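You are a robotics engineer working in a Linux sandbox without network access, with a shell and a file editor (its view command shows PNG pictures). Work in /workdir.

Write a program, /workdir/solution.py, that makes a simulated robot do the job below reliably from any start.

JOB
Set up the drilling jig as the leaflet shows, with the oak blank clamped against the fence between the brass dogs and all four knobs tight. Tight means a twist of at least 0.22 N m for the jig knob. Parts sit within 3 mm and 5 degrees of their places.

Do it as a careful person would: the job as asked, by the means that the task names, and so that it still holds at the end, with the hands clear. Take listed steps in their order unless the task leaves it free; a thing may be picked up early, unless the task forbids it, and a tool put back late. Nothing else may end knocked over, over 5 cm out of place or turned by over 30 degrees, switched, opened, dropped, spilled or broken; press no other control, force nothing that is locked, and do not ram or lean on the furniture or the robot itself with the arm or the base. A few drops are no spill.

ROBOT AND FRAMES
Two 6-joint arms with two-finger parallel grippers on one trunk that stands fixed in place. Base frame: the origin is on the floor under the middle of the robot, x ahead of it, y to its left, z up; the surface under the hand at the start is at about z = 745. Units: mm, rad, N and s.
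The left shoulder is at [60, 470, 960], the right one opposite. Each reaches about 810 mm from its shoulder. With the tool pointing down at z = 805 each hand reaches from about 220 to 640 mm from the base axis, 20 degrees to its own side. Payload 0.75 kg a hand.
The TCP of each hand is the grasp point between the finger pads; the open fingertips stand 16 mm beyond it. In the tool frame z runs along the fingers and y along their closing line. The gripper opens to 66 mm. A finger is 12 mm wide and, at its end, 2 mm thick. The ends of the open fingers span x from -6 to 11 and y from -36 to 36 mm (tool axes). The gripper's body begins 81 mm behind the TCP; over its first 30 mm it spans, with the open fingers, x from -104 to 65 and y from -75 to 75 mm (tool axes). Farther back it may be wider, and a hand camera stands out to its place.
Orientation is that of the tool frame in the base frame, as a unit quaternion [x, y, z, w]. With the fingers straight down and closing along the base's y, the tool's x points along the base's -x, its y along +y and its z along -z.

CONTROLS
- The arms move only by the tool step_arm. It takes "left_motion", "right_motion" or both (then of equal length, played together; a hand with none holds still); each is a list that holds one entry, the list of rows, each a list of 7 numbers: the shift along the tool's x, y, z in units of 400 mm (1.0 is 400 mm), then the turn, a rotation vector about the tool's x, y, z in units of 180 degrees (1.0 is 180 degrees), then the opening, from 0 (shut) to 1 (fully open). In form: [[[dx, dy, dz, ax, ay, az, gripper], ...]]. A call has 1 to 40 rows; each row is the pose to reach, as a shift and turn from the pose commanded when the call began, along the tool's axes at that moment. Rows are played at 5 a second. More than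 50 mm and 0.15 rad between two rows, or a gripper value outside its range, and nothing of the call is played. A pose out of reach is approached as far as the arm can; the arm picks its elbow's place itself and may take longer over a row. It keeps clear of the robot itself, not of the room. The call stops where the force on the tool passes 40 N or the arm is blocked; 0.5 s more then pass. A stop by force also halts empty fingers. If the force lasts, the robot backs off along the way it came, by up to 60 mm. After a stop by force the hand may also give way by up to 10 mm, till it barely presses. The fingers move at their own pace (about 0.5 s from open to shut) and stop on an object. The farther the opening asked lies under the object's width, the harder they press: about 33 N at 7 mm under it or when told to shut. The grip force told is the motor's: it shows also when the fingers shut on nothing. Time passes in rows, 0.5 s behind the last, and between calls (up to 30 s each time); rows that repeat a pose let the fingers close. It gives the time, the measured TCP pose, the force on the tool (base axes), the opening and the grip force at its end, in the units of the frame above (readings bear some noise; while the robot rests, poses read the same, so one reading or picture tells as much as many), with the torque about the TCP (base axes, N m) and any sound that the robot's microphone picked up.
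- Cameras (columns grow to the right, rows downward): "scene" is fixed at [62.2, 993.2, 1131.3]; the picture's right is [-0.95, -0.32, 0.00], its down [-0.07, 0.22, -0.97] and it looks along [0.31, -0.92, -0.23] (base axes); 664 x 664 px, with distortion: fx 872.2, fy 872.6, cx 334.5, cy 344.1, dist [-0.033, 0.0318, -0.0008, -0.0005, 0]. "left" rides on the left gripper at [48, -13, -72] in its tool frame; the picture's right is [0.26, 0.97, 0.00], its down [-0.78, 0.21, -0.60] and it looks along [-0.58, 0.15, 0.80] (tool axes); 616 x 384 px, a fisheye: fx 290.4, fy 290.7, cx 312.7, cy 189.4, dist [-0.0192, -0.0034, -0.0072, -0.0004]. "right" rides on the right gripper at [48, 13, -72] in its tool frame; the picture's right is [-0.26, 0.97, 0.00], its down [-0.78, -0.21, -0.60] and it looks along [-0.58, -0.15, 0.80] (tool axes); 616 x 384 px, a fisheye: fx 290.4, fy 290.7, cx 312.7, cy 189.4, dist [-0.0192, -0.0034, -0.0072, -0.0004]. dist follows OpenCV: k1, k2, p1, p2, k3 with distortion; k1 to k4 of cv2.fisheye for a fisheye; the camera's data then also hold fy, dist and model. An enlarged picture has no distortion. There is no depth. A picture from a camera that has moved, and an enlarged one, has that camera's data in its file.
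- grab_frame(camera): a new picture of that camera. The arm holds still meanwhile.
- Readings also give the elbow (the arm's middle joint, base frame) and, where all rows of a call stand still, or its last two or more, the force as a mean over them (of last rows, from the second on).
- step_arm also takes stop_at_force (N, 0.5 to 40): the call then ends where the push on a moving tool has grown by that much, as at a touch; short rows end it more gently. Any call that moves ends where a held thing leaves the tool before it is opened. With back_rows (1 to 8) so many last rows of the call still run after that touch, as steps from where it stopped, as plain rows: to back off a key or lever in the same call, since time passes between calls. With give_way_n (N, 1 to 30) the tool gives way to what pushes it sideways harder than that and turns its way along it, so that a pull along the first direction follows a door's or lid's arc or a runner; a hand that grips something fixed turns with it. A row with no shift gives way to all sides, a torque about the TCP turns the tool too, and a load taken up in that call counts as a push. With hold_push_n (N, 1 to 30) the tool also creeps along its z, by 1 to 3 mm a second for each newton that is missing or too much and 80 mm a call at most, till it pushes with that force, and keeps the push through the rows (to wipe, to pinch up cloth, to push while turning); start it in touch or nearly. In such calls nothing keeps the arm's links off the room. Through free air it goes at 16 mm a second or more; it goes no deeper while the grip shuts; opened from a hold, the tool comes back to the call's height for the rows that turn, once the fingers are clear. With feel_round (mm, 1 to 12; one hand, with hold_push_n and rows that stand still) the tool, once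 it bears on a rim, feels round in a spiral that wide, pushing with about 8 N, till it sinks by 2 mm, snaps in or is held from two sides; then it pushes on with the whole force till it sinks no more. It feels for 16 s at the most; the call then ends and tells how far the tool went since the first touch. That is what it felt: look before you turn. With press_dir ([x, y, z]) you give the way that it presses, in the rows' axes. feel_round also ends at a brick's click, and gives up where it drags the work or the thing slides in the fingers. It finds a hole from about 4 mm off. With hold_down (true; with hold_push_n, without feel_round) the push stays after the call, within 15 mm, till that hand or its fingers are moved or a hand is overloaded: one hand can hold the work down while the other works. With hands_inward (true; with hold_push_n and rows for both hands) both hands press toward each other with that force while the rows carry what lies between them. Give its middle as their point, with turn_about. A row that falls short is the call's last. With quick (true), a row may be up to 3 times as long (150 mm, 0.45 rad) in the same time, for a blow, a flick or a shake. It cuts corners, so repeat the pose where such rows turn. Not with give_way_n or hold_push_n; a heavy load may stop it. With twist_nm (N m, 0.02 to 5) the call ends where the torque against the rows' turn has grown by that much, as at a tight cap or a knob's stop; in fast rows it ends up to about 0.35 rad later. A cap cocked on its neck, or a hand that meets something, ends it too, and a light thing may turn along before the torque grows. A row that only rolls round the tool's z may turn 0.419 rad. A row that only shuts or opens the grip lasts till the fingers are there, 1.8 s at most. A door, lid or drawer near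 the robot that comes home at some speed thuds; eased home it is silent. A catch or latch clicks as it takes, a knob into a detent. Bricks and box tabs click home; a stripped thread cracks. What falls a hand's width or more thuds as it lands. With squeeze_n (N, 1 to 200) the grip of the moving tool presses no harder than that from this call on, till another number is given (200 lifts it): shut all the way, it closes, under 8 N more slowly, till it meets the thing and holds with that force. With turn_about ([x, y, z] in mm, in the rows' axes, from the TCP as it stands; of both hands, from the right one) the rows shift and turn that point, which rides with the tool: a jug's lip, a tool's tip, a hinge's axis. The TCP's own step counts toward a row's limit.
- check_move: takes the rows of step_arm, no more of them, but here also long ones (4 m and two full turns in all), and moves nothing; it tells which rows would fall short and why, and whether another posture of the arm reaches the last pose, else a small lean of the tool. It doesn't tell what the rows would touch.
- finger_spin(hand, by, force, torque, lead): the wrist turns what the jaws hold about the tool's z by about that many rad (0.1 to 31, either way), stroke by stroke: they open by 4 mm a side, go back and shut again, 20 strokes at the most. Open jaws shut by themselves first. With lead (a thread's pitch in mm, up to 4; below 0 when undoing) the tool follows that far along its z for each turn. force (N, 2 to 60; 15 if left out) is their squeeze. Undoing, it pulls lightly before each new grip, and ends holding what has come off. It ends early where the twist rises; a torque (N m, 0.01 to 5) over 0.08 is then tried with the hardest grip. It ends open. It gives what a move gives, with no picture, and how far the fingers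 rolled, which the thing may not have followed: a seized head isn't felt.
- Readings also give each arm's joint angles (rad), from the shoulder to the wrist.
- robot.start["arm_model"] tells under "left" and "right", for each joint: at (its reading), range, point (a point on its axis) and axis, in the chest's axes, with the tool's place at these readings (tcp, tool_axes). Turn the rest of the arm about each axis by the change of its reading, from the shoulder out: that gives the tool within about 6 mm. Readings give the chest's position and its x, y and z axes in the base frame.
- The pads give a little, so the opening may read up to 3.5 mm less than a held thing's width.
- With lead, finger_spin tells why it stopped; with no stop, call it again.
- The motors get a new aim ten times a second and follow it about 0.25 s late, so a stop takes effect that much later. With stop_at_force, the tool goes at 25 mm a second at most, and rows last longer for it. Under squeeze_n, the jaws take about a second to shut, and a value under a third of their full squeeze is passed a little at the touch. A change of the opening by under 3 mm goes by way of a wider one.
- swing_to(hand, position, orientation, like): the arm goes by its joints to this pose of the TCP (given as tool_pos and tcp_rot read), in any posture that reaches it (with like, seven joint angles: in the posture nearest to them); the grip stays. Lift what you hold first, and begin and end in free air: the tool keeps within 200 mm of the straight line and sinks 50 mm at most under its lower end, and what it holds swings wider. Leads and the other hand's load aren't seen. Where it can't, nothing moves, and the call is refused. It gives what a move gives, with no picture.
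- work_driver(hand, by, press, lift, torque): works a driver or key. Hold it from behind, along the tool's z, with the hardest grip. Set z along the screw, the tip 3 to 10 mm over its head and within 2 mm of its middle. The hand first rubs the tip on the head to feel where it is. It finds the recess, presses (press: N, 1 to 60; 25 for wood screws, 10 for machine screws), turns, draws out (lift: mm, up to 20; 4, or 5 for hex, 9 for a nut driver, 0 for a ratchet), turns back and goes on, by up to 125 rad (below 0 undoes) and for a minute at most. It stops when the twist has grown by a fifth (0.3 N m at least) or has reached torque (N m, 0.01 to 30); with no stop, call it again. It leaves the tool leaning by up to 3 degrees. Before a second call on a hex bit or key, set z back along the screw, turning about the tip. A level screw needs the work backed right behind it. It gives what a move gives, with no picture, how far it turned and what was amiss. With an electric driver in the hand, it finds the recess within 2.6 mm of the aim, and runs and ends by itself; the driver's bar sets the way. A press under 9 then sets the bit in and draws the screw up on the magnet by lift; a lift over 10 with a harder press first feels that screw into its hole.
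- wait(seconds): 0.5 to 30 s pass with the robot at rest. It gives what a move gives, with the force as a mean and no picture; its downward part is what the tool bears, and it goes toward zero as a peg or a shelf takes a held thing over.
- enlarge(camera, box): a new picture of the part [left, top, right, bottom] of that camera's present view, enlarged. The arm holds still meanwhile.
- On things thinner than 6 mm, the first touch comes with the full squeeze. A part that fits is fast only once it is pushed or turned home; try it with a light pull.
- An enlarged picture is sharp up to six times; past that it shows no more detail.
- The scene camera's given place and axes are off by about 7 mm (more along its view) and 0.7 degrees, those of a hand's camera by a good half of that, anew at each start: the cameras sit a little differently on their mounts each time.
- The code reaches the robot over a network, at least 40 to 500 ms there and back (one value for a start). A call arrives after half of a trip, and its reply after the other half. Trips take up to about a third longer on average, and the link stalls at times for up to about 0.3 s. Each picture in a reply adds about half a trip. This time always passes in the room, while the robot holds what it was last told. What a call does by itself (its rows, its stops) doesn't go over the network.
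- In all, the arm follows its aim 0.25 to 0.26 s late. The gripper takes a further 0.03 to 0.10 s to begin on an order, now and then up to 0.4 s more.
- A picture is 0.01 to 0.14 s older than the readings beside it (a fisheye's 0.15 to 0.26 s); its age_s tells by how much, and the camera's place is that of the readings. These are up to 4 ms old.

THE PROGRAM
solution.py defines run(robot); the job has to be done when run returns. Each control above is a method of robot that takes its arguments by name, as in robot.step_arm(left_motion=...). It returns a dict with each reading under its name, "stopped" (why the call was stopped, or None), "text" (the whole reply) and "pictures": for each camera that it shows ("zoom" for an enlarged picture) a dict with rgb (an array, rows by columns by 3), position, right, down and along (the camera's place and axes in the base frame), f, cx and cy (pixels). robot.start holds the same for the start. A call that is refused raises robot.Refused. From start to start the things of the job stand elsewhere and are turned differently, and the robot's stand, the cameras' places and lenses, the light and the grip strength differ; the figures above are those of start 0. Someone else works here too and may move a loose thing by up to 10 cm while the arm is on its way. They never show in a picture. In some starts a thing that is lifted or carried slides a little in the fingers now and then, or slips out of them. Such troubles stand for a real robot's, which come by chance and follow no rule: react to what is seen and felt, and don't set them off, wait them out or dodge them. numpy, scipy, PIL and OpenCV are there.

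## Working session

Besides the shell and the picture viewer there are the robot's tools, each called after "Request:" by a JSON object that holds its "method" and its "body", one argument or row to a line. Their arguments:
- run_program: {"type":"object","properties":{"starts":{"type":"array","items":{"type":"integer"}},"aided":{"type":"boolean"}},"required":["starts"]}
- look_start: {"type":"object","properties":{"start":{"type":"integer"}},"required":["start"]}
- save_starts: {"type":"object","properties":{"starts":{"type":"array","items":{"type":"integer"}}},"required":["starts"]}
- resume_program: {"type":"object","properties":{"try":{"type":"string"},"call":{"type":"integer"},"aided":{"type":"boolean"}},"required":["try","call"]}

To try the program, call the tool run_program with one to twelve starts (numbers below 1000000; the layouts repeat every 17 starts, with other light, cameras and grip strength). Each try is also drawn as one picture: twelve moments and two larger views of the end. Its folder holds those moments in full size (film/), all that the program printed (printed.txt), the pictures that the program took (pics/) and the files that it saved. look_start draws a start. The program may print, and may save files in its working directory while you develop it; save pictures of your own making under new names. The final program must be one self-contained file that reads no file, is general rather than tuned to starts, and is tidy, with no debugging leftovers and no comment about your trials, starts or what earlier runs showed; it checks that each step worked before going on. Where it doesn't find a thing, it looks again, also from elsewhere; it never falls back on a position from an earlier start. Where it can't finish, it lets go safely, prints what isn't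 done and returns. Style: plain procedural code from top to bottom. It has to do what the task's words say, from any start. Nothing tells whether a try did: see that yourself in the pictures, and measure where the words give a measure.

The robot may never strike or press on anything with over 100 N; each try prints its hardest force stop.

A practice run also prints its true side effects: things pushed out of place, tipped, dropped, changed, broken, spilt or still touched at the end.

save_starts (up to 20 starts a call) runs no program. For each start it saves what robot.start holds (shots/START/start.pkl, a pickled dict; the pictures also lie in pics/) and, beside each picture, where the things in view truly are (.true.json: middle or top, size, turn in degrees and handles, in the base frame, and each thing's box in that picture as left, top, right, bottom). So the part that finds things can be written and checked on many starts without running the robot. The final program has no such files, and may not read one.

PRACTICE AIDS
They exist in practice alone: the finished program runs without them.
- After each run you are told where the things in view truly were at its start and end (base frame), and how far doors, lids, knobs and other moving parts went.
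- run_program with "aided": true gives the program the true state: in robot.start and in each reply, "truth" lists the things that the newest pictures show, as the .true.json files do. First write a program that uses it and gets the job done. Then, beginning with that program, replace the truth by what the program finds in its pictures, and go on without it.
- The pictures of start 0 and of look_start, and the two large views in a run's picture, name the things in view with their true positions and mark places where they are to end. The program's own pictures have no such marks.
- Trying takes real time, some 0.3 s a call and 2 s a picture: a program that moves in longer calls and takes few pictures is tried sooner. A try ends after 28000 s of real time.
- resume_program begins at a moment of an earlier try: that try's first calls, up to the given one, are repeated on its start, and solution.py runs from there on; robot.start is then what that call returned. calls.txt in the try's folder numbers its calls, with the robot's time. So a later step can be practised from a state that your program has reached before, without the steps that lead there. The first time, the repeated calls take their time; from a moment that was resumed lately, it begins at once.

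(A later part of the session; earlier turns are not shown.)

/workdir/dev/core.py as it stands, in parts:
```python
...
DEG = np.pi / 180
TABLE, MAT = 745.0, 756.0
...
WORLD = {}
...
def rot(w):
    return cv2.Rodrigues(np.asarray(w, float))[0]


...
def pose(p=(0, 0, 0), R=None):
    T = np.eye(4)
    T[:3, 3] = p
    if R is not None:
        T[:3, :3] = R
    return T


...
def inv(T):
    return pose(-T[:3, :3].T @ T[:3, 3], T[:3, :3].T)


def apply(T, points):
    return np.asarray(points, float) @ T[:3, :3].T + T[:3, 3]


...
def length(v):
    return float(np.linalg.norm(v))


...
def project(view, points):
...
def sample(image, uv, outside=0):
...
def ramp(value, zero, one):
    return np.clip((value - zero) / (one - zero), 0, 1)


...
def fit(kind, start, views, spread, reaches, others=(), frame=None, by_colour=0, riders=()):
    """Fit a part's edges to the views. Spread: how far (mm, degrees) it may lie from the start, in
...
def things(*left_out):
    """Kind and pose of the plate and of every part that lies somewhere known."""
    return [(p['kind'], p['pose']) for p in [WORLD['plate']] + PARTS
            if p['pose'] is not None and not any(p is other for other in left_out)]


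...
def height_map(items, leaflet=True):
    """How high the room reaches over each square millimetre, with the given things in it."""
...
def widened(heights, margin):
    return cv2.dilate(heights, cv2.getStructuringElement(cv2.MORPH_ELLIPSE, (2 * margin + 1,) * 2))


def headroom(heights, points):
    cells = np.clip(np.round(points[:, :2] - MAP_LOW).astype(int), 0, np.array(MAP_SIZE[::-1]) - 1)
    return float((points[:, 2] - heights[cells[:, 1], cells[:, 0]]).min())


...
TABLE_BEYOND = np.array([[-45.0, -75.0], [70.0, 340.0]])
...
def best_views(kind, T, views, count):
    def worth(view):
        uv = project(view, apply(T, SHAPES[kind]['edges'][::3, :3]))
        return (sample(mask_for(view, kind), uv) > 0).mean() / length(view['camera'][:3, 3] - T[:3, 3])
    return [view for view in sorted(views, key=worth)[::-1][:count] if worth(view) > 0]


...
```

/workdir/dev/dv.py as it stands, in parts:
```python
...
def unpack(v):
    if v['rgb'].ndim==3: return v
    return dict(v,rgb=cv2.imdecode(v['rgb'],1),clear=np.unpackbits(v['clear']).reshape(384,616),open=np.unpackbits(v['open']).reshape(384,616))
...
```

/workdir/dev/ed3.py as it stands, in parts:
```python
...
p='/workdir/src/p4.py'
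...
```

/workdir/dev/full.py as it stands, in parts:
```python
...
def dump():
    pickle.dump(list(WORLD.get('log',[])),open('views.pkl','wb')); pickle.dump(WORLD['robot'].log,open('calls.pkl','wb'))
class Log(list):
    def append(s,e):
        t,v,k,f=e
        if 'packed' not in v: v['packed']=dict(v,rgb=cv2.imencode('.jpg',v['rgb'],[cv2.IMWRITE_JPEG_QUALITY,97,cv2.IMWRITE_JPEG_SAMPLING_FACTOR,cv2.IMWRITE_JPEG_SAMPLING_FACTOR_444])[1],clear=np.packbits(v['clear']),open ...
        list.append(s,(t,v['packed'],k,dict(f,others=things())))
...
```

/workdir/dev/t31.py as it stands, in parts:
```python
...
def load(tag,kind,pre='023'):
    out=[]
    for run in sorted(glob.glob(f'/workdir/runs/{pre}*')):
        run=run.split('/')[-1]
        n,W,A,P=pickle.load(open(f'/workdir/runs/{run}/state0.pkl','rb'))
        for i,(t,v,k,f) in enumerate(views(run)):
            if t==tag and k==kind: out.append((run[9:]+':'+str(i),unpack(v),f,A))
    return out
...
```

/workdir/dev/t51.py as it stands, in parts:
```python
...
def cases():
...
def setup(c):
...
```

```bash
cd /workdir/dev; cat t46.py; cat t51.py; cat ed.py; grep -n 'LOOKED washer\|^== washer\|DROPPED washer' ../runs/032_start78/out.txt ../runs/032_start70/out.txt | cut -c1-230
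```

```text
from dv import *
import sys
def show(run,name,at,n=4,half=36):
    N,W,A,P=pickle.load(open(f'/workdir/runs/{run}/state0.pkl','rb')); ARMS.clear(); ARMS.update(A)
    tp=np.array([t for t in truth(int(run.split('start')[1])) if 'plate' in t['name']][0]['centre']); c=np.array(at)+np.r_[W['plate']['pose'][:2,3]-tp[:2],0]
    V=[unpack(v) for t,v,k,f in views(run) if t=='search' and any(name in x['name'] and length(np.array(x['centre'])-at)<6 for x in v.get('truth',[]))]
    V=[v for v in V if sample(v['open'],project(v,c[None]))[0]>0]
    V=V[:2]+sorted(V[2:],key=lambda v:length(v['camera'][:3,3]-c))[:n-2]; print(run,len(V))
    return [np.ascontiguousarray(crop(v,[],c,half,3)) for v in (V*n)[:n]]
if __name__=='__main__': sheet(show('027_start37','washer',[514,-51,787],5)+show('027_start37','washer',[395,-363,767],5)+show('027_start45','washer',[545,-473,767],5),5)
# offline regression of the search for dropped parts: python t51.py [kinds] 
from dv import *
import sys,re,io,contextlib,multiprocessing as mp
NAME={v:k for k,v in KIND.items()}
def cases():
    out=[]
    for run in sorted(glob.glob('/workdir/runs/027_*')+glob.glob('/workdir/runs/03[0-9]_*')):
        run=run.split('/')[-1]; lines=[l for l in open(f'/workdir/runs/{run}/out.txt') if l.startswith('LOOKED')]
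        groups=[];last=None
        for t,v,k,f in views(run):
            if t=='search':
                if not groups or last!='search' or len(groups[-1][-1][1]['others'])!=len(f['others']) or v['call']!=groups[-1][-1][0]['call']: groups.append([])
                groups[-1].append((v,f))
            last=t
        if len(groups)!=len(lines): print('skip',run,len(groups),len(lines)); continue
        for g,l in zip(groups,lines):
            kind=l.split()[1]; m=re.search(r'last \[([^\]]*)\]',l)
            if not m: continue
            tr=eval(l.split('truth ')[1]); lastp=np.array(m.group(1).split(),float)
            T={(tuple(t['centre']),t['tilt']) for v,f in g[:6] for t in v.get('truth',[]) if t['name']==NAME[kind]}
            out.append(dict(run=run,kind=kind,last=lastp,views=[v for v,f in g[:6]],others=g[0][1]['others'],ok=l.split()[2]=='True',truth=T,calls=int(re.search(r'calls (\d+)',l).group(1))))
    return out
def setup(c):
    n,W,A,P=pickle.load(open(f"/workdir/runs/{c['run']}/state0.pkl",'rb')); WORLD.update(W,refuted=[]); ARMS.update(A)
    tp=np.array([t for t in truth(int(c['run'].split('start')[1])) if 'plate' in t['name']][0]['centre']); off=np.r_[W['plate']['pose'][:2,3]-tp[:2],0]
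    O=list(c['others']); WORLD['plate']=new_part('plate',O[0][1]); kind=c['kind']
    homes=[(k,O[0][1]@h) for k,_,h in STEPS]; PARTS[:]=[]
    for k,T in O[1:]:
        p=new_part(k,T)
        if any(k==hk and length(T[:2,3]-H[:2,3])<3 and abs(T[2,3]-H[2,3])<11 and T[2,2]>.99 for hk,H in homes): p['home']=inv(O[0][1])@T
        PARTS.append(p)
    old=[p['pose'][:3,3] for p in P if p['kind']==kind and p['pose'] is not None]
    new=[p for p in PARTS if p['kind']==kind and p['home'] is None and all(length(p['pose'][:3,3]-o)>1.5 for o in old)]
    if c['ok'] and new:
        drop=min(new,key=lambda p:length(p['pose'][:2,3]-c['last'][:2])); PARTS[:]=[p for p in PARTS if p is not drop]
    known=[middle_of(kind,p['pose']) for p in PARTS if p['kind']==kind]
    T=[(np.array(x)+off,t) for x,t in c['truth'] if all(length(k-np.array(x)-off)>12 for k in known)]
    return min(T,key=lambda x:length(x[0][:2]-c['last'][:2]),default=None)
def one(c):
    tr=setup(c); kind=c['kind']; V=[unpack(v) for v in c['views']]; reach=135+np.array(SHAPES[kind]['solids'])[:,2].max(); t=time.time()
    for n in (2,6):
        if n==6 and len(V)<3: break
        F=search(kind,V[:n],*np.clip(c['last'][:2]+[[-reach],[reach]],*(WORLD['mat']+TABLE_BEYOND)),(MAT-3,MAT+30,MAT+48,MAT+66),1)
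        if F and F[0]['score']>0.6: break
    if tr is None: return f"{c['run']} {kind} no truth; found {F and round(F[0]['score'],2)}",None
    if not F: return f"{c['run']} {kind} nothing",False
    T=F[0]['pose']; d=middle_of(kind,T)-tr[0]; tilt=np.degrees(np.arccos(np.clip(T[2,2],-1,1))); tt=tr[1]
    if kind not in('knob','post'): tilt,tt=min(tilt,180-tilt),min(tt,180-tt)
    ok=length(d[:2])<6 and abs(d[2])<3.5 and abs(tilt-tt)<9 and F[0]['score']>0.6
    return f"{c['run']} {kind} true {tr[0].round()} tilt {tt} -> d {d.round(1)} tilt {tilt:.0f} score {F[0]['score']:.2f} views {n}/{len(V)} {time.time()-t:.0f}s",ok
if __name__=='__main__':
    import os
    if not os.path.exists('cases.pkl') or 'new' in sys.argv: pickle.dump(cases(),open('cases.pkl','wb'))
    C=[c for c in pickle.load(open('cases.pkl','rb')) if c['kind'] in sys.argv or 'all' in sys.argv]
    cv2.setNumThreads(1)
    with mp.Pool(2) as p: R=p.map(one,C,1)
    for s,ok in R:
        if (ok is not None and not ok) or 'v' in sys.argv: print(re.sub(r' +',' ',s))
    print('ok',sum(ok is True or ok is np.True_ for s,ok in R),'bad',sum(ok is not None and not ok for s,ok in R),'no truth',sum(ok is None for s,ok in R))
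def sub(path, old, new, count=1):
    s=open(path).read()
    assert s.count(old)>=1, (path, old[:70])
    assert count!=1 or s.count(old)==1, ('many', path, old[:70])
    open(path,'w').write(s.replace(old,new))
def between(path, start, end, new):
    s=open(path).read(); a=s.index(start); b=s.index(end,a+1) if end else len(s)
    open(path,'w').write(s[:a]+new+s[b:])
../runs/032_start78/out.txt:81:== washer [ 70. 120.  66.] right cost 3.9  call 183 340.9
../runs/032_start78/out.txt:84:DROPPED washer [604.2 -51.4 854.5] in plate [ 71.8 115.7  98.5]
../runs/032_start78/out.txt:94:LOOKED washer True last [602.4 -47.  826.5] calls 4 8s truth [([543.0, -23.0, 787.0], 0), ([408.0, -380.0, 765.0], 0), ([352.0, -380.0, 765.0], 0)]
../runs/032_start78/out.txt:95:== washer [ 70. 120.  66.] right cost 9.3  call 206 372.4
../runs/032_start78/out.txt:103:LOOKED washer True last [556.1 -21.2 785.6] calls 67 236s truth [([539.0, -16.0, 767.0], 78), ([408.0, -380.0, 765.0], 0), ([352.0, -380.0, 765.0], 0)]
../runs/032_start78/out.txt:104:== washer [ 70. 120.  66.] right cost 10.0  call 283 548.1
../runs/032_start78/out.txt:111:LOOKED washer False last [ 636.  -354.3  769.4] calls 63 215s truth [([539.0, -16.0, 767.0], 78), ([408.0, -380.0, 765.0], 0), ([352.0, -380.0, 765.0], 0)]
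../runs/032_start78/out.txt:112:== washer [ 70. 120.  66.] right cost 4.0  call 349 710.8
../runs/032_start78/out.txt:124:== washer [  70. -120.   66.] right cost 1.3  call 381 795.1
../runs/032_start78/out.txt:306:== washer [-22.  55.  62.] right cost 1.3  call 839 1568.5
../runs/032_start78/out.txt:331:LOOKED washer False last [ 510.6 -114.3  822.5] calls 63 157s truth [([539.0, -16.0, 767.0], 76), ([494.0, -112.0, 829.0], 90), ([591.0, -51.0, 823.0], 0), ([590.0, -291.0, 823.0], 0)]
../runs/032_start78/out.txt:338:LOOKED washer False last False calls 50 130s truth [([539.0, -16.0, 767.0], 76), ([494.0, -112.0, 829.0], 90), ([591.0, -51.0, 823.0], 0), ([590.0, -291.0, 823.0], 0)]
../runs/032_start78/out.txt:359:LOOKED washer False last False calls 50 114s truth [([539.0, -16.0, 767.0], 76), ([494.0, -112.0, 829.0], 90), ([591.0, -51.0, 823.0], 0), ([590.0, -291.0, 823.0], 0)]
../runs/032_start78/out.txt:367:LOOKED washer False last False calls 50 113s truth [([539.0, -16.0, 767.0], 76), ([494.0, -112.0, 829.0], 90), ([591.0, -51.0, 823.0], 0), ([590.0, -291.0, 823.0], 0)]
../runs/032_start78/out.txt:388:LOOKED washer False last False calls 50 106s truth [([539.0, -16.0, 767.0], 76), ([494.0, -112.0, 829.0], 90), ([591.0, -51.0, 823.0], 0), ([590.0, -291.0, 823.0], 0)]
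../runs/032_start70/out.txt:63:== washer [ 70. 120.  66.] right cost 3.5  call 158 277.8
../runs/032_start70/out.txt:72:== washer [  70. -120.   66.] right cost 1.1  call 184 314.9
../runs/032_start70/out.txt:75:DROPPED washer [ 431.5 -295.   825.7] in plate [ -42.3 -171.6   69.7]
../runs/032_start70/out.txt:77:LOOKED washer True last [ 432.2 -294.3  866. ] calls 4 8s truth [([379.0, -326.0, 763.0], 36)]
../runs/032_start70/out.txt:78:== washer [  70. -120.   66.] right cost 2.5  call 199 338.6
../runs/032_start70/out.txt:81:LOOKED washer True last [ 381.  -328.7  764. ] calls 4 8s truth [([379.0, -326.0, 763.0], 36)]
../runs/032_start70/out.txt:82:== washer [  70. -120.   66.] right cost 14.7  call 205 348.3
../runs/032_start70/out.txt:89:LOOKED washer False last [ 380.3 -329.   762.6] calls 63 265s truth [([379.0, -326.0, 763.0], 36)]
../runs/032_start70/out.txt:90:== washer [  70. -120.   66.] right cost 1.1  call 270 490.4
../runs/032_start70/out.txt:265:== washer [-22.  55.  62.] right cost 2.3  call 682 1206.0
../runs/032_start70/out.txt:268:DROPPED washer [429.8 -28.8 838.1] in plate [-45.8  93.8  82.1]
../runs/032_start70/out.txt:271:LOOKED washer True last [427.9 -30.9 874.9] calls 6 18s truth [([379.0, -325.0, 763.0], 35), ([387.0, 19.0, 787.0], 0)]
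../runs/032_start70/out.txt:272:== washer [-22.  55.  62.] right cost 6.8  call 699 1246.7
../runs/032_start70/out.txt:285:LOOKED washer False last False calls 51 157s truth [([379.0, -325.0, 763.0], 35)]
../runs/032_start70/out.txt:301:LOOKED washer True last False calls 17 31s truth [([379.0, -325.0, 763.0], 35)]
../runs/032_start70/out.txt:302:== washer [-22. -55.  62.] right cost 16.2  call 790 1422.5
../runs/032_start70/out.txt:309:LOOKED washer False last [ 630.3 -381.2  748.6] calls 64 156s truth [([379.0, -325.0, 763.0], 35)]
../runs/032_start70/out.txt:313:LOOKED washer False last False calls 50 138s truth [([379.0, -325.0, 763.0], 35)]
```

```bash
cd /workdir/dev; cat > t67.py <<'EOF'
from t51 import *
import os
def oval(yaw,aspect,cell,power):
    steps=np.arange(-12,13)*cell; o=(steps+1j*steps[:,None]+1e-9)*np.exp(-1j*yaw)
    size=np.hypot(o.real,o.imag/aspect); normal=(o.real+1j*o.imag/aspect**2)/size
    ring=sum(share*np.exp(-((size-r)/np.abs(normal))**2) for r,share in((12,1.),(4.5,.7)))/np.abs(normal)**power
    return ring/ring.sum()*(normal*np.exp(1j*yaw)/np.abs(normal))**2
def ovals(views,z,low,high,power=1.5,cell=1.25):
    xs,ys=np.meshgrid(np.arange(low[0],high[0],cell),np.arange(low[1],high[1],cell)); points=np.stack([xs,ys,0*xs+z],-1)
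    yaws=np.arange(12)*np.pi/12; best=np.zeros((12,*xs.shape),np.float32)
    for view in views:
        uv=project(view,points); image=sample(np.log(view['rgb'].astype(np.float32)+20),uv)
        slope=((cv2.Sobel(image,-1,1,0)+1j*cv2.Sobel(image,-1,0,1))**2).sum(2)*sample(view['open'],uv); slope/=np.abs(slope)+.3
        sight=view['camera'][:3,3]-points; w=ramp(sight[...,2]/np.linalg.norm(sight,axis=2),.4,.85)
        re,im=np.ascontiguousarray(slope.real,np.float32),np.ascontiguousarray(slope.imag,np.float32)
        for k,yaw in enumerate(yaws):
            for a in (.3,.48,.7):
                K=oval(yaw,a,cell,power); best[k]=np.maximum(best[k],w*(cv2.filter2D(re,-1,K.real)+cv2.filter2D(im,-1,K.imag)))
    top=best.max(0); F=[]
    while len(F)<40:
        r,c=np.unravel_index(top.argmax(),top.shape); F.append((top[r,c],xs[r,c],ys[r,c],yaws[best[:,r,c].argmax()])); cv2.circle(top,(int(c),int(r)),9,-1.,-1)
    return F
if __name__=='__main__':
    if not os.path.exists('wcases.pkl'):
        C=[c for c in cases() if c['kind']=='washer']; pickle.dump(C,open('wcases.pkl','wb'))
    for c in pickle.load(open('wcases.pkl','rb')):
        tr=setup(c)
        if tr is None or not 25<tr[1]<155: continue
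        V=[unpack(v) for v in c['views']]; level=MAT+48+14 if tr[0][2]>815 else MAT+30 if tr[0][2]>785 else MAT
        for power in (0,1.5,3):
            t=time.time(); F=ovals(V,level+10,tr[0][:2]-135,tr[0][:2]+135,power)
            hit=[(k,round(float(f[0]),2),(np.array(f[1:3])-tr[0][:2]).round(),round(np.degrees(f[3]))) for k,f in enumerate(F) if length(np.array(f[1:3])-tr[0][:2])<8]
            print(c['run'],tr[0].round(),tr[1],len(V),'power',power,'top %.2f 10th %.2f'%(F[0][0],F[9][0]),hit,'%.1fs'%(time.time()-t))
EOF
time python t67.py
```

```text
Traceback (most recent call last):
  File "/workdir/dev/t67.py", line 25, in <module>
    C=[c for c in cases() if c['kind']=='washer']; pickle.dump(C,open('wcases.pkl','wb'))
                  ~~~~~^^
  File "/workdir/dev/t51.py", line 8, in cases
    run=run.split('/')[-1]; lines=[l for l in open(f'/workdir/runs/{run}/out.txt') if l.startswith('LOOKED')]
                                              ~~~~^^^^^^^^^^^^^^^^^^^^^^^^^^^^^^^^
FileNotFoundError: [Errno 2] No such file or directory: '/workdir/runs/033_start82/out.txt'

real	0m1.871s
user	0m0.971s
sys	0m0.377s
```

```bash
cd /workdir/dev; sed -i "s#03\[0-9\]_\*#03[0-2]_*#" t51.py; time python t67.py
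```

```text
027_start37 [ 383. -375.  763.] 30 2 power 0 top 0.67 10th 0.58 [(10, 0.58, array([0., 1.]), 135)] 0.3s
027_start37 [ 383. -375.  763.] 30 2 power 1.5 top 0.61 10th 0.37 [(0, 0.61, array([0., 1.]), 135)] 0.2s
027_start37 [ 383. -375.  763.] 30 2 power 3 top 0.64 10th 0.34 [(0, 0.64, array([0., 1.]), 135)] 0.2s
027_start37 [ 383. -374.  763.] 30 6 power 0 top 0.82 10th 0.64 [(0, 0.82, array([0., 0.]), 150)] 0.8s
027_start37 [ 383. -374.  763.] 30 6 power 1.5 top 0.83 10th 0.46 [(0, 0.83, array([0., 0.]), 150)] 0.8s
027_start37 [ 383. -374.  763.] 30 6 power 3 top 0.85 10th 0.40 [(0, 0.85, array([0., 0.]), 150)] 0.8s
027_start37 [ 396. -363.  767.] 90 6 power 0 top 0.74 10th 0.57 [(20, 0.52, array([-1.,  1.]), 45)] 0.7s
027_start37 [ 396. -363.  767.] 90 6 power 1.5 top 0.51 10th 0.41 [(0, 0.51, array([-1.,  1.]), 45)] 0.7s
027_start37 [ 396. -363.  767.] 90 6 power 3 top 0.55 10th 0.39 [(0, 0.55, array([-1.,  1.]), 45)] 0.7s
027_start45 [ 544. -474.  767.] 90 6 power 0 top 0.74 10th 0.66 [(19, 0.63, array([1., 1.]), 0)] 0.7s
027_start45 [ 544. -474.  767.] 90 6 power 1.5 top 0.63 10th 0.52 [(16, 0.5, array([1., 1.]), 0)] 0.8s
027_start45 [ 544. -474.  767.] 90 6 power 3 top 0.62 10th 0.45 [(16, 0.37, array([1., 1.]), 0)] 0.7s
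032_start70 [ 383. -329.  763.] 36 2 power 0 top 0.71 10th 0.61 [(1, 0.67, array([-2.,  1.]), 120)] 0.3s
032_start70 [ 383. -329.  763.] 36 2 power 1.5 top 0.70 10th 0.43 [(0, 0.7, array([-2.,  1.]), 120)] 0.3s
032_start70 [ 383. -329.  763.] 36 2 power 3 top 0.73 10th 0.40 [(0, 0.73, array([-2.,  1.]), 135)] 0.3s
032_start70 [ 383. -329.  763.] 36 2 power 0 top 0.77 10th 0.69 [(0, 0.77, array([-2.,  1.]), 135)] 0.3s
032_start70 [ 383. -329.  763.] 36 2 power 1.5 top 0.77 10th 0.50 [(0, 0.77, array([-2.,  1.]), 135)] 0.3s
032_start70 [ 383. -329.  763.] 36 2 power 3 top 0.78 10th 0.42 [(0, 0.78, array([-2.,  1.]), 135)] 0.3s
032_start70 [ 383. -329.  763.] 36 6 power 0 top 0.85 10th 0.71 [(0, 0.85, array([-1.,  1.]), 150)] 0.8s
032_start70 [ 383. -329.  763.] 36 6 power 1.5 top 0.86 10th 0.52 [(0, 0.86, array([-1.,  1.]), 150)] 0.8s
032_start70 [ 383. -329.  763.] 36 6 power 3 top 0.87 10th 0.45 [(0, 0.87, array([-1.,  1.]), 150)] 0.8s
032_start70 [ 383. -328.  763.] 35 6 power 0 top 0.55 10th 0.37 [] 0.8s
032_start70 [ 383. -328.  763.] 35 6 power 1.5 top 0.45 10th 0.27 [] 0.8s
032_start70 [ 383. -328.  763.] 35 6 power 3 top 0.39 10th 0.21 [] 0.8s
032_start73 [ 311. -276.  764.] 39 2 power 0 top 0.86 10th 0.59 [(0, 0.86, array([0., 1.]), 15)] 0.2s
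032_start73 [ 311. -276.  764.] 39 2 power 1.5 top 0.86 10th 0.43 [(0, 0.86, array([0., 1.]), 15)] 0.3s
032_start73 [ 311. -276.  764.] 39 2 power 3 top 0.86 10th 0.30 [(0, 0.86, array([0., 1.]), 15)] 0.2s
032_start73 [ 309. -276.  764.] 41 2 power 0 top 0.85 10th 0.62 [(0, 0.85, array([0., 1.]), 0)] 0.2s
032_start73 [ 309. -276.  764.] 41 2 power 1.5 top 0.84 10th 0.46 [(0, 0.84, array([0., 1.]), 0)] 0.2s
032_start73 [ 309. -276.  764.] 41 2 power 3 top 0.83 10th 0.33 [(0, 0.83, array([0., 1.]), 0)] 0.2s
032_start73 [ 309. -276.  764.] 41 2 power 0 top 0.83 10th 0.61 [(0, 0.83, array([0., 0.]), 0)] 0.2s
032_start73 [ 309. -276.  764.] 41 2 power 1.5 top 0.82 10th 0.45 [(0, 0.82, array([0., 0.]), 0)] 0.2s
032_start73 [ 309. -276.  764.] 41 2 power 3 top 0.80 10th 0.33 [(0, 0.8, array([0., 0.]), 0)] 0.2s
032_start78 [552. -14. 767.] 78 6 power 0 top 0.63 10th 0.54 [(11, 0.53, array([ 0., -1.]), 0)] 0.7s
032_start78 [552. -14. 767.] 78 6 power 1.5 top 0.53 10th 0.42 [(9, 0.42, array([-2.,  0.]), 165)] 0.7s
032_start78 [552. -14. 767.] 78 6 power 3 top 0.55 10th 0.36 [(14, 0.33, array([-2.,  0.]), 165)] 0.7s
032_start78 [552. -14. 767.] 78 6 power 0 top 0.46 10th 0.36 [] 0.7s
032_start78 [552. -14. 767.] 78 6 power 1.5 top 0.39 10th 0.26 [] 0.7s
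032_start78 [552. -14. 767.] 78 6 power 3 top 0.37 10th 0.18 [] 0.7s
032_start78 [ 507. -110.  829.] 90 6 power 0 top 0.66 10th 0.62 [] 0.7s
032_start78 [ 507. -110.  829.] 90 6 power 1.5 top 0.50 10th 0.42 [(0, 0.5, array([-1.,  0.]), 30)] 0.7s
032_start78 [ 507. -110.  829.] 90 6 power 3 top 0.55 10th 0.39 [(7, 0.43, array([-1.,  1.]), 15)] 0.7s
real	0m23.904s
user	0m23.740s
sys	0m0.258s
```

```bash
cd /workdir/dev; cat > t68.py <<'EOF'
from t67 import *
LEVELS=(MAT-3,MAT+30,MAT+48,MAT+66)
def leaning(views,low,high,others):
    ground=height_map(others); lowest=-widened(-ground,8); out=[]
    for level in LEVELS:
        for s,x,y,yaw in ovals(views,level+11,low,high)[:20]:
            a,b=(-headroom(m,np.array([[x,y,0]])) for m in(lowest,ground)); floor=np.clip(level,a,b)
            if s<.36 or abs(floor-level)>15: continue
            starts=[pose([x,y,floor+12*np.sin(t)],rot(yaw*Z)@rot(t*X)) for t in np.array([35,62,90,118,145])*DEG]
            near=best_views('washer',starts[2],views,5)
            f=max((fit('washer',T,near,(4,4,2,10,10,10),(5,4,3,2,2),others) for T in starts),key=lambda f:f['match']*f['good'])
            eyes=apply(inv(f['pose']),[v['camera'][:3,3] for v in near]); face=np.abs(eyes[:,2])/np.linalg.norm(eyes,axis=1)
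            out.append(dict(f,s=s,face=face.max(),n=len(near)))
    return sorted(out,key=lambda f:-f['match']*min(1,f['good']/60))
def one(c):
    tr=setup(c); V=[unpack(v) for v in c['views']]; t=time.time()
    F=leaning(V,*np.clip(c['last'][:2]+[[-147],[147]],*(WORLD['mat']+TABLE_BEYOND)),things())
    s=lambda f:'%.2f/%d/%.2f t%.0f s%.2f'%(f['match'],f['good'],f['face'],np.degrees(np.arccos(min(1,abs(f['pose'][2,2])))),f['s'])
    near=lambda f:tr is not None and length(f['pose'][:3,3]-tr[0])<7
    return f"{c['run'][:3]}_{c['run'][-2:]} true {tr and tr[1]} v{len(V)} n{len(F)} {time.time()-t:.0f}s HIT {[s(f) for f in F if near(f)][:1]} FALSE {[s(f)+str(f['pose'][:3,3].round().astype(int)) for f in F if not near(f)][:2]}"
if __name__=='__main__':
    cv2.setNumThreads(1); C=pickle.load(open('wcases.pkl','rb')); C=[c for c in C if len(c['views'])>2 or (setup(c) and 25<setup(c)[1]<155)]
    with mp.Pool(2) as p: print('\n'.join(p.map(one,C,1)))
EOF
time python t68.py
```

```text
027_37 true 30 v2 n16 3s HIT ['0.83/85/0.88 t41 s0.59'] FALSE ['0.94/34/0.06 t69 s0.37[ 346 -383  768]', '0.67/24/0.02 t81 s0.37[ 463 -319  768]']
027_37 true 30 v6 n19 10s HIT ['0.72/196/0.96 t33 s0.79'] FALSE ['1.00/72/0.03 t85 s0.44[ 251 -329  757]', '0.94/75/0.23 t84 s0.50[ 251 -348  757]']
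027_37 true 90 v6 n22 10s HIT ['0.65/143/0.31 t90 s0.51'] FALSE ['1.00/73/0.03 t84 s0.47[ 251 -275  758]', '1.00/72/0.04 t88 s0.46[ 252 -259  764]']
027_45 true 90 v6 n30 9s HIT ['0.72/52/0.63 t73 s0.49'] FALSE ['0.73/79/0.23 t72 s0.49[ 613 -450  797]', '0.71/112/0.21 t54 s0.48[ 658 -528  776]']
030_49 true 0 v6 n14 7s HIT [] FALSE ['0.45/88/0.97 t59 s0.44[583  -3 796]', '0.58/35/0.70 t60 s0.48[580  91 765]']
030_49 true 0 v6 n18 7s HIT ['0.72/132/0.96 t25 s0.36'] FALSE ['0.40/46/0.34 t67 s0.40[487 -58 797]', '0.34/54/0.92 t50 s0.43[577  90 791]']
030_49 true 0 v6 n19 7s HIT ['0.85/161/0.93 t2 s0.53'] FALSE ['0.72/71/0.21 t59 s0.40[ 627 -249  765]', '0.71/97/0.25 t81 s0.40[ 555 -333  765]']
030_56 true 0 v6 n23 12s HIT [] FALSE ['0.74/59/0.19 t48 s0.42[ 519 -116  816]', '0.79/54/0.06 t63 s0.43[339 132 766]']
030_56 true 0 v6 n18 11s HIT ['0.87/165/0.94 t3 s0.52'] FALSE ['0.52/76/0.33 t72 s0.42[471 -32 798]', '0.57/50/0.86 t72 s0.61[497  18 798]']
032_70 true 36 v2 n15 4s HIT ['0.92/98/0.88 t42 s0.69'] FALSE ['0.94/33/0.01 t66 s0.46[ 328 -335  767]', '0.58/36/0.35 t64 s0.45[ 361 -331  770]']
032_70 true 36 v2 n17 4s HIT ['0.81/91/0.79 t39 s0.76'] FALSE ['0.98/53/0.91 t16 s0.58[ 304 -330  772]', '0.65/54/0.20 t78 s0.43[ 447 -337  768]']
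032_70 true 36 v6 n24 12s HIT ['0.83/226/0.93 t38 s0.86'] FALSE ['1.00/72/0.03 t88 s0.47[ 254 -276  757]', '0.97/137/0.97 t6 s0.59[ 304 -331  764]']
032_70 true 35 v6 n32 10s HIT [] FALSE ['1.00/145/0.05 t77 s0.39[ 587 -443  757]', '0.97/140/0.06 t77 s0.39[ 588 -361  757]']
032_73 true 39 v2 n18 3s HIT ['0.90/97/0.94 t43 s0.87'] FALSE ['0.91/62/0.17 t79 s0.48[ 257 -343  765]', '0.86/63/0.16 t79 s0.40[ 257 -375  765]']
032_73 true 41 v2 n21 4s HIT ['0.90/101/0.88 t42 s0.87'] FALSE ['0.97/71/0.07 t82 s0.41[ 254 -381  755]', '0.96/69/0.08 t82 s0.45[ 255 -267  754]']
032_73 true 41 v2 n21 3s HIT ['0.93/104/0.88 t42 s0.86'] FALSE ['0.96/69/0.08 t82 s0.45[ 254 -309  755]', '0.95/69/0.08 t82 s0.51[ 254 -291  754]']
032_77 true 0 v6 n28 10s HIT ['0.75/132/0.98 t18 s0.47'] FALSE ['0.51/82/0.35 t62 s0.38[567 -51 797]', '0.50/74/0.29 t71 s0.38[ 524 -176  793]']
032_77 true 0 v6 n28 10s HIT ['0.78/147/0.98 t15 s0.45'] FALSE ['0.63/93/0.35 t60 s0.38[569 -53 795]', '0.44/62/0.83 t43 s0.42[537  40 787]']
032_77 true 0 v6 n25 8s HIT ['0.76/160/0.89 t4 s0.49'] FALSE ['0.56/49/0.98 t38 s0.48[539  43 761]', '0.45/59/0.87 t36 s0.45[538  40 787]']
032_77 true 0 v6 n26 8s HIT [] FALSE ['0.58/102/0.26 t60 s0.41[ 521 -158  794]', '0.42/66/0.90 t43 s0.46[537  40 787]']
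032_77 true 0 v6 n23 8s HIT [] FALSE ['0.70/76/0.15 t64 s0.47[ 581 -200  768]', '0.69/72/0.15 t64 s0.51[ 581 -217  769]']
032_77 true 0 v6 n24 8s HIT ['0.86/137/0.98 t2 s0.56'] FALSE ['0.90/114/0.14 t66 s0.48[ 581 -195  768]', '0.89/110/0.14 t66 s0.48[ 581 -212  768]']
032_77 true 0 v6 n24 9s HIT ['0.92/146/0.98 t4 s0.53'] FALSE ['0.94/118/0.17 t68 s0.46[ 581 -228  768]', '0.92/117/0.15 t67 s0.47[ 581 -193  768]']
032_77 true 0 v6 n27 9s HIT ['0.88/145/0.98 t3 s0.60'] FALSE ['0.85/104/0.13 t66 s0.45[ 581 -194  768]', '0.77/92/0.13 t65 s0.48[ 581 -228  768]']
032_78 true 78 v6 n18 11s HIT ['0.53/65/0.56 t67 s0.42'] FALSE ['0.75/46/0.25 t75 s0.40[ 430 -140  769]', '0.76/42/0.13 t83 s0.38[ 432 -116  768]']
032_78 true 78 v6 n26 9s HIT [] FALSE ['0.88/66/0.22 t68 s0.43[ 628 -277  796]', '0.86/65/0.22 t68 s0.44[ 628 -263  796]']
032_78 true 90 v6 n28 13s HIT ['0.80/182/0.63 t89 s0.53'] FALSE ['0.57/98/0.27 t68 s0.45[ 533 -159  801]', '0.52/63/0.17 t63 s0.43[ 535 -135  795]']
real	1m57.235s
user	3m34.685s
sys	0m0.294s
```

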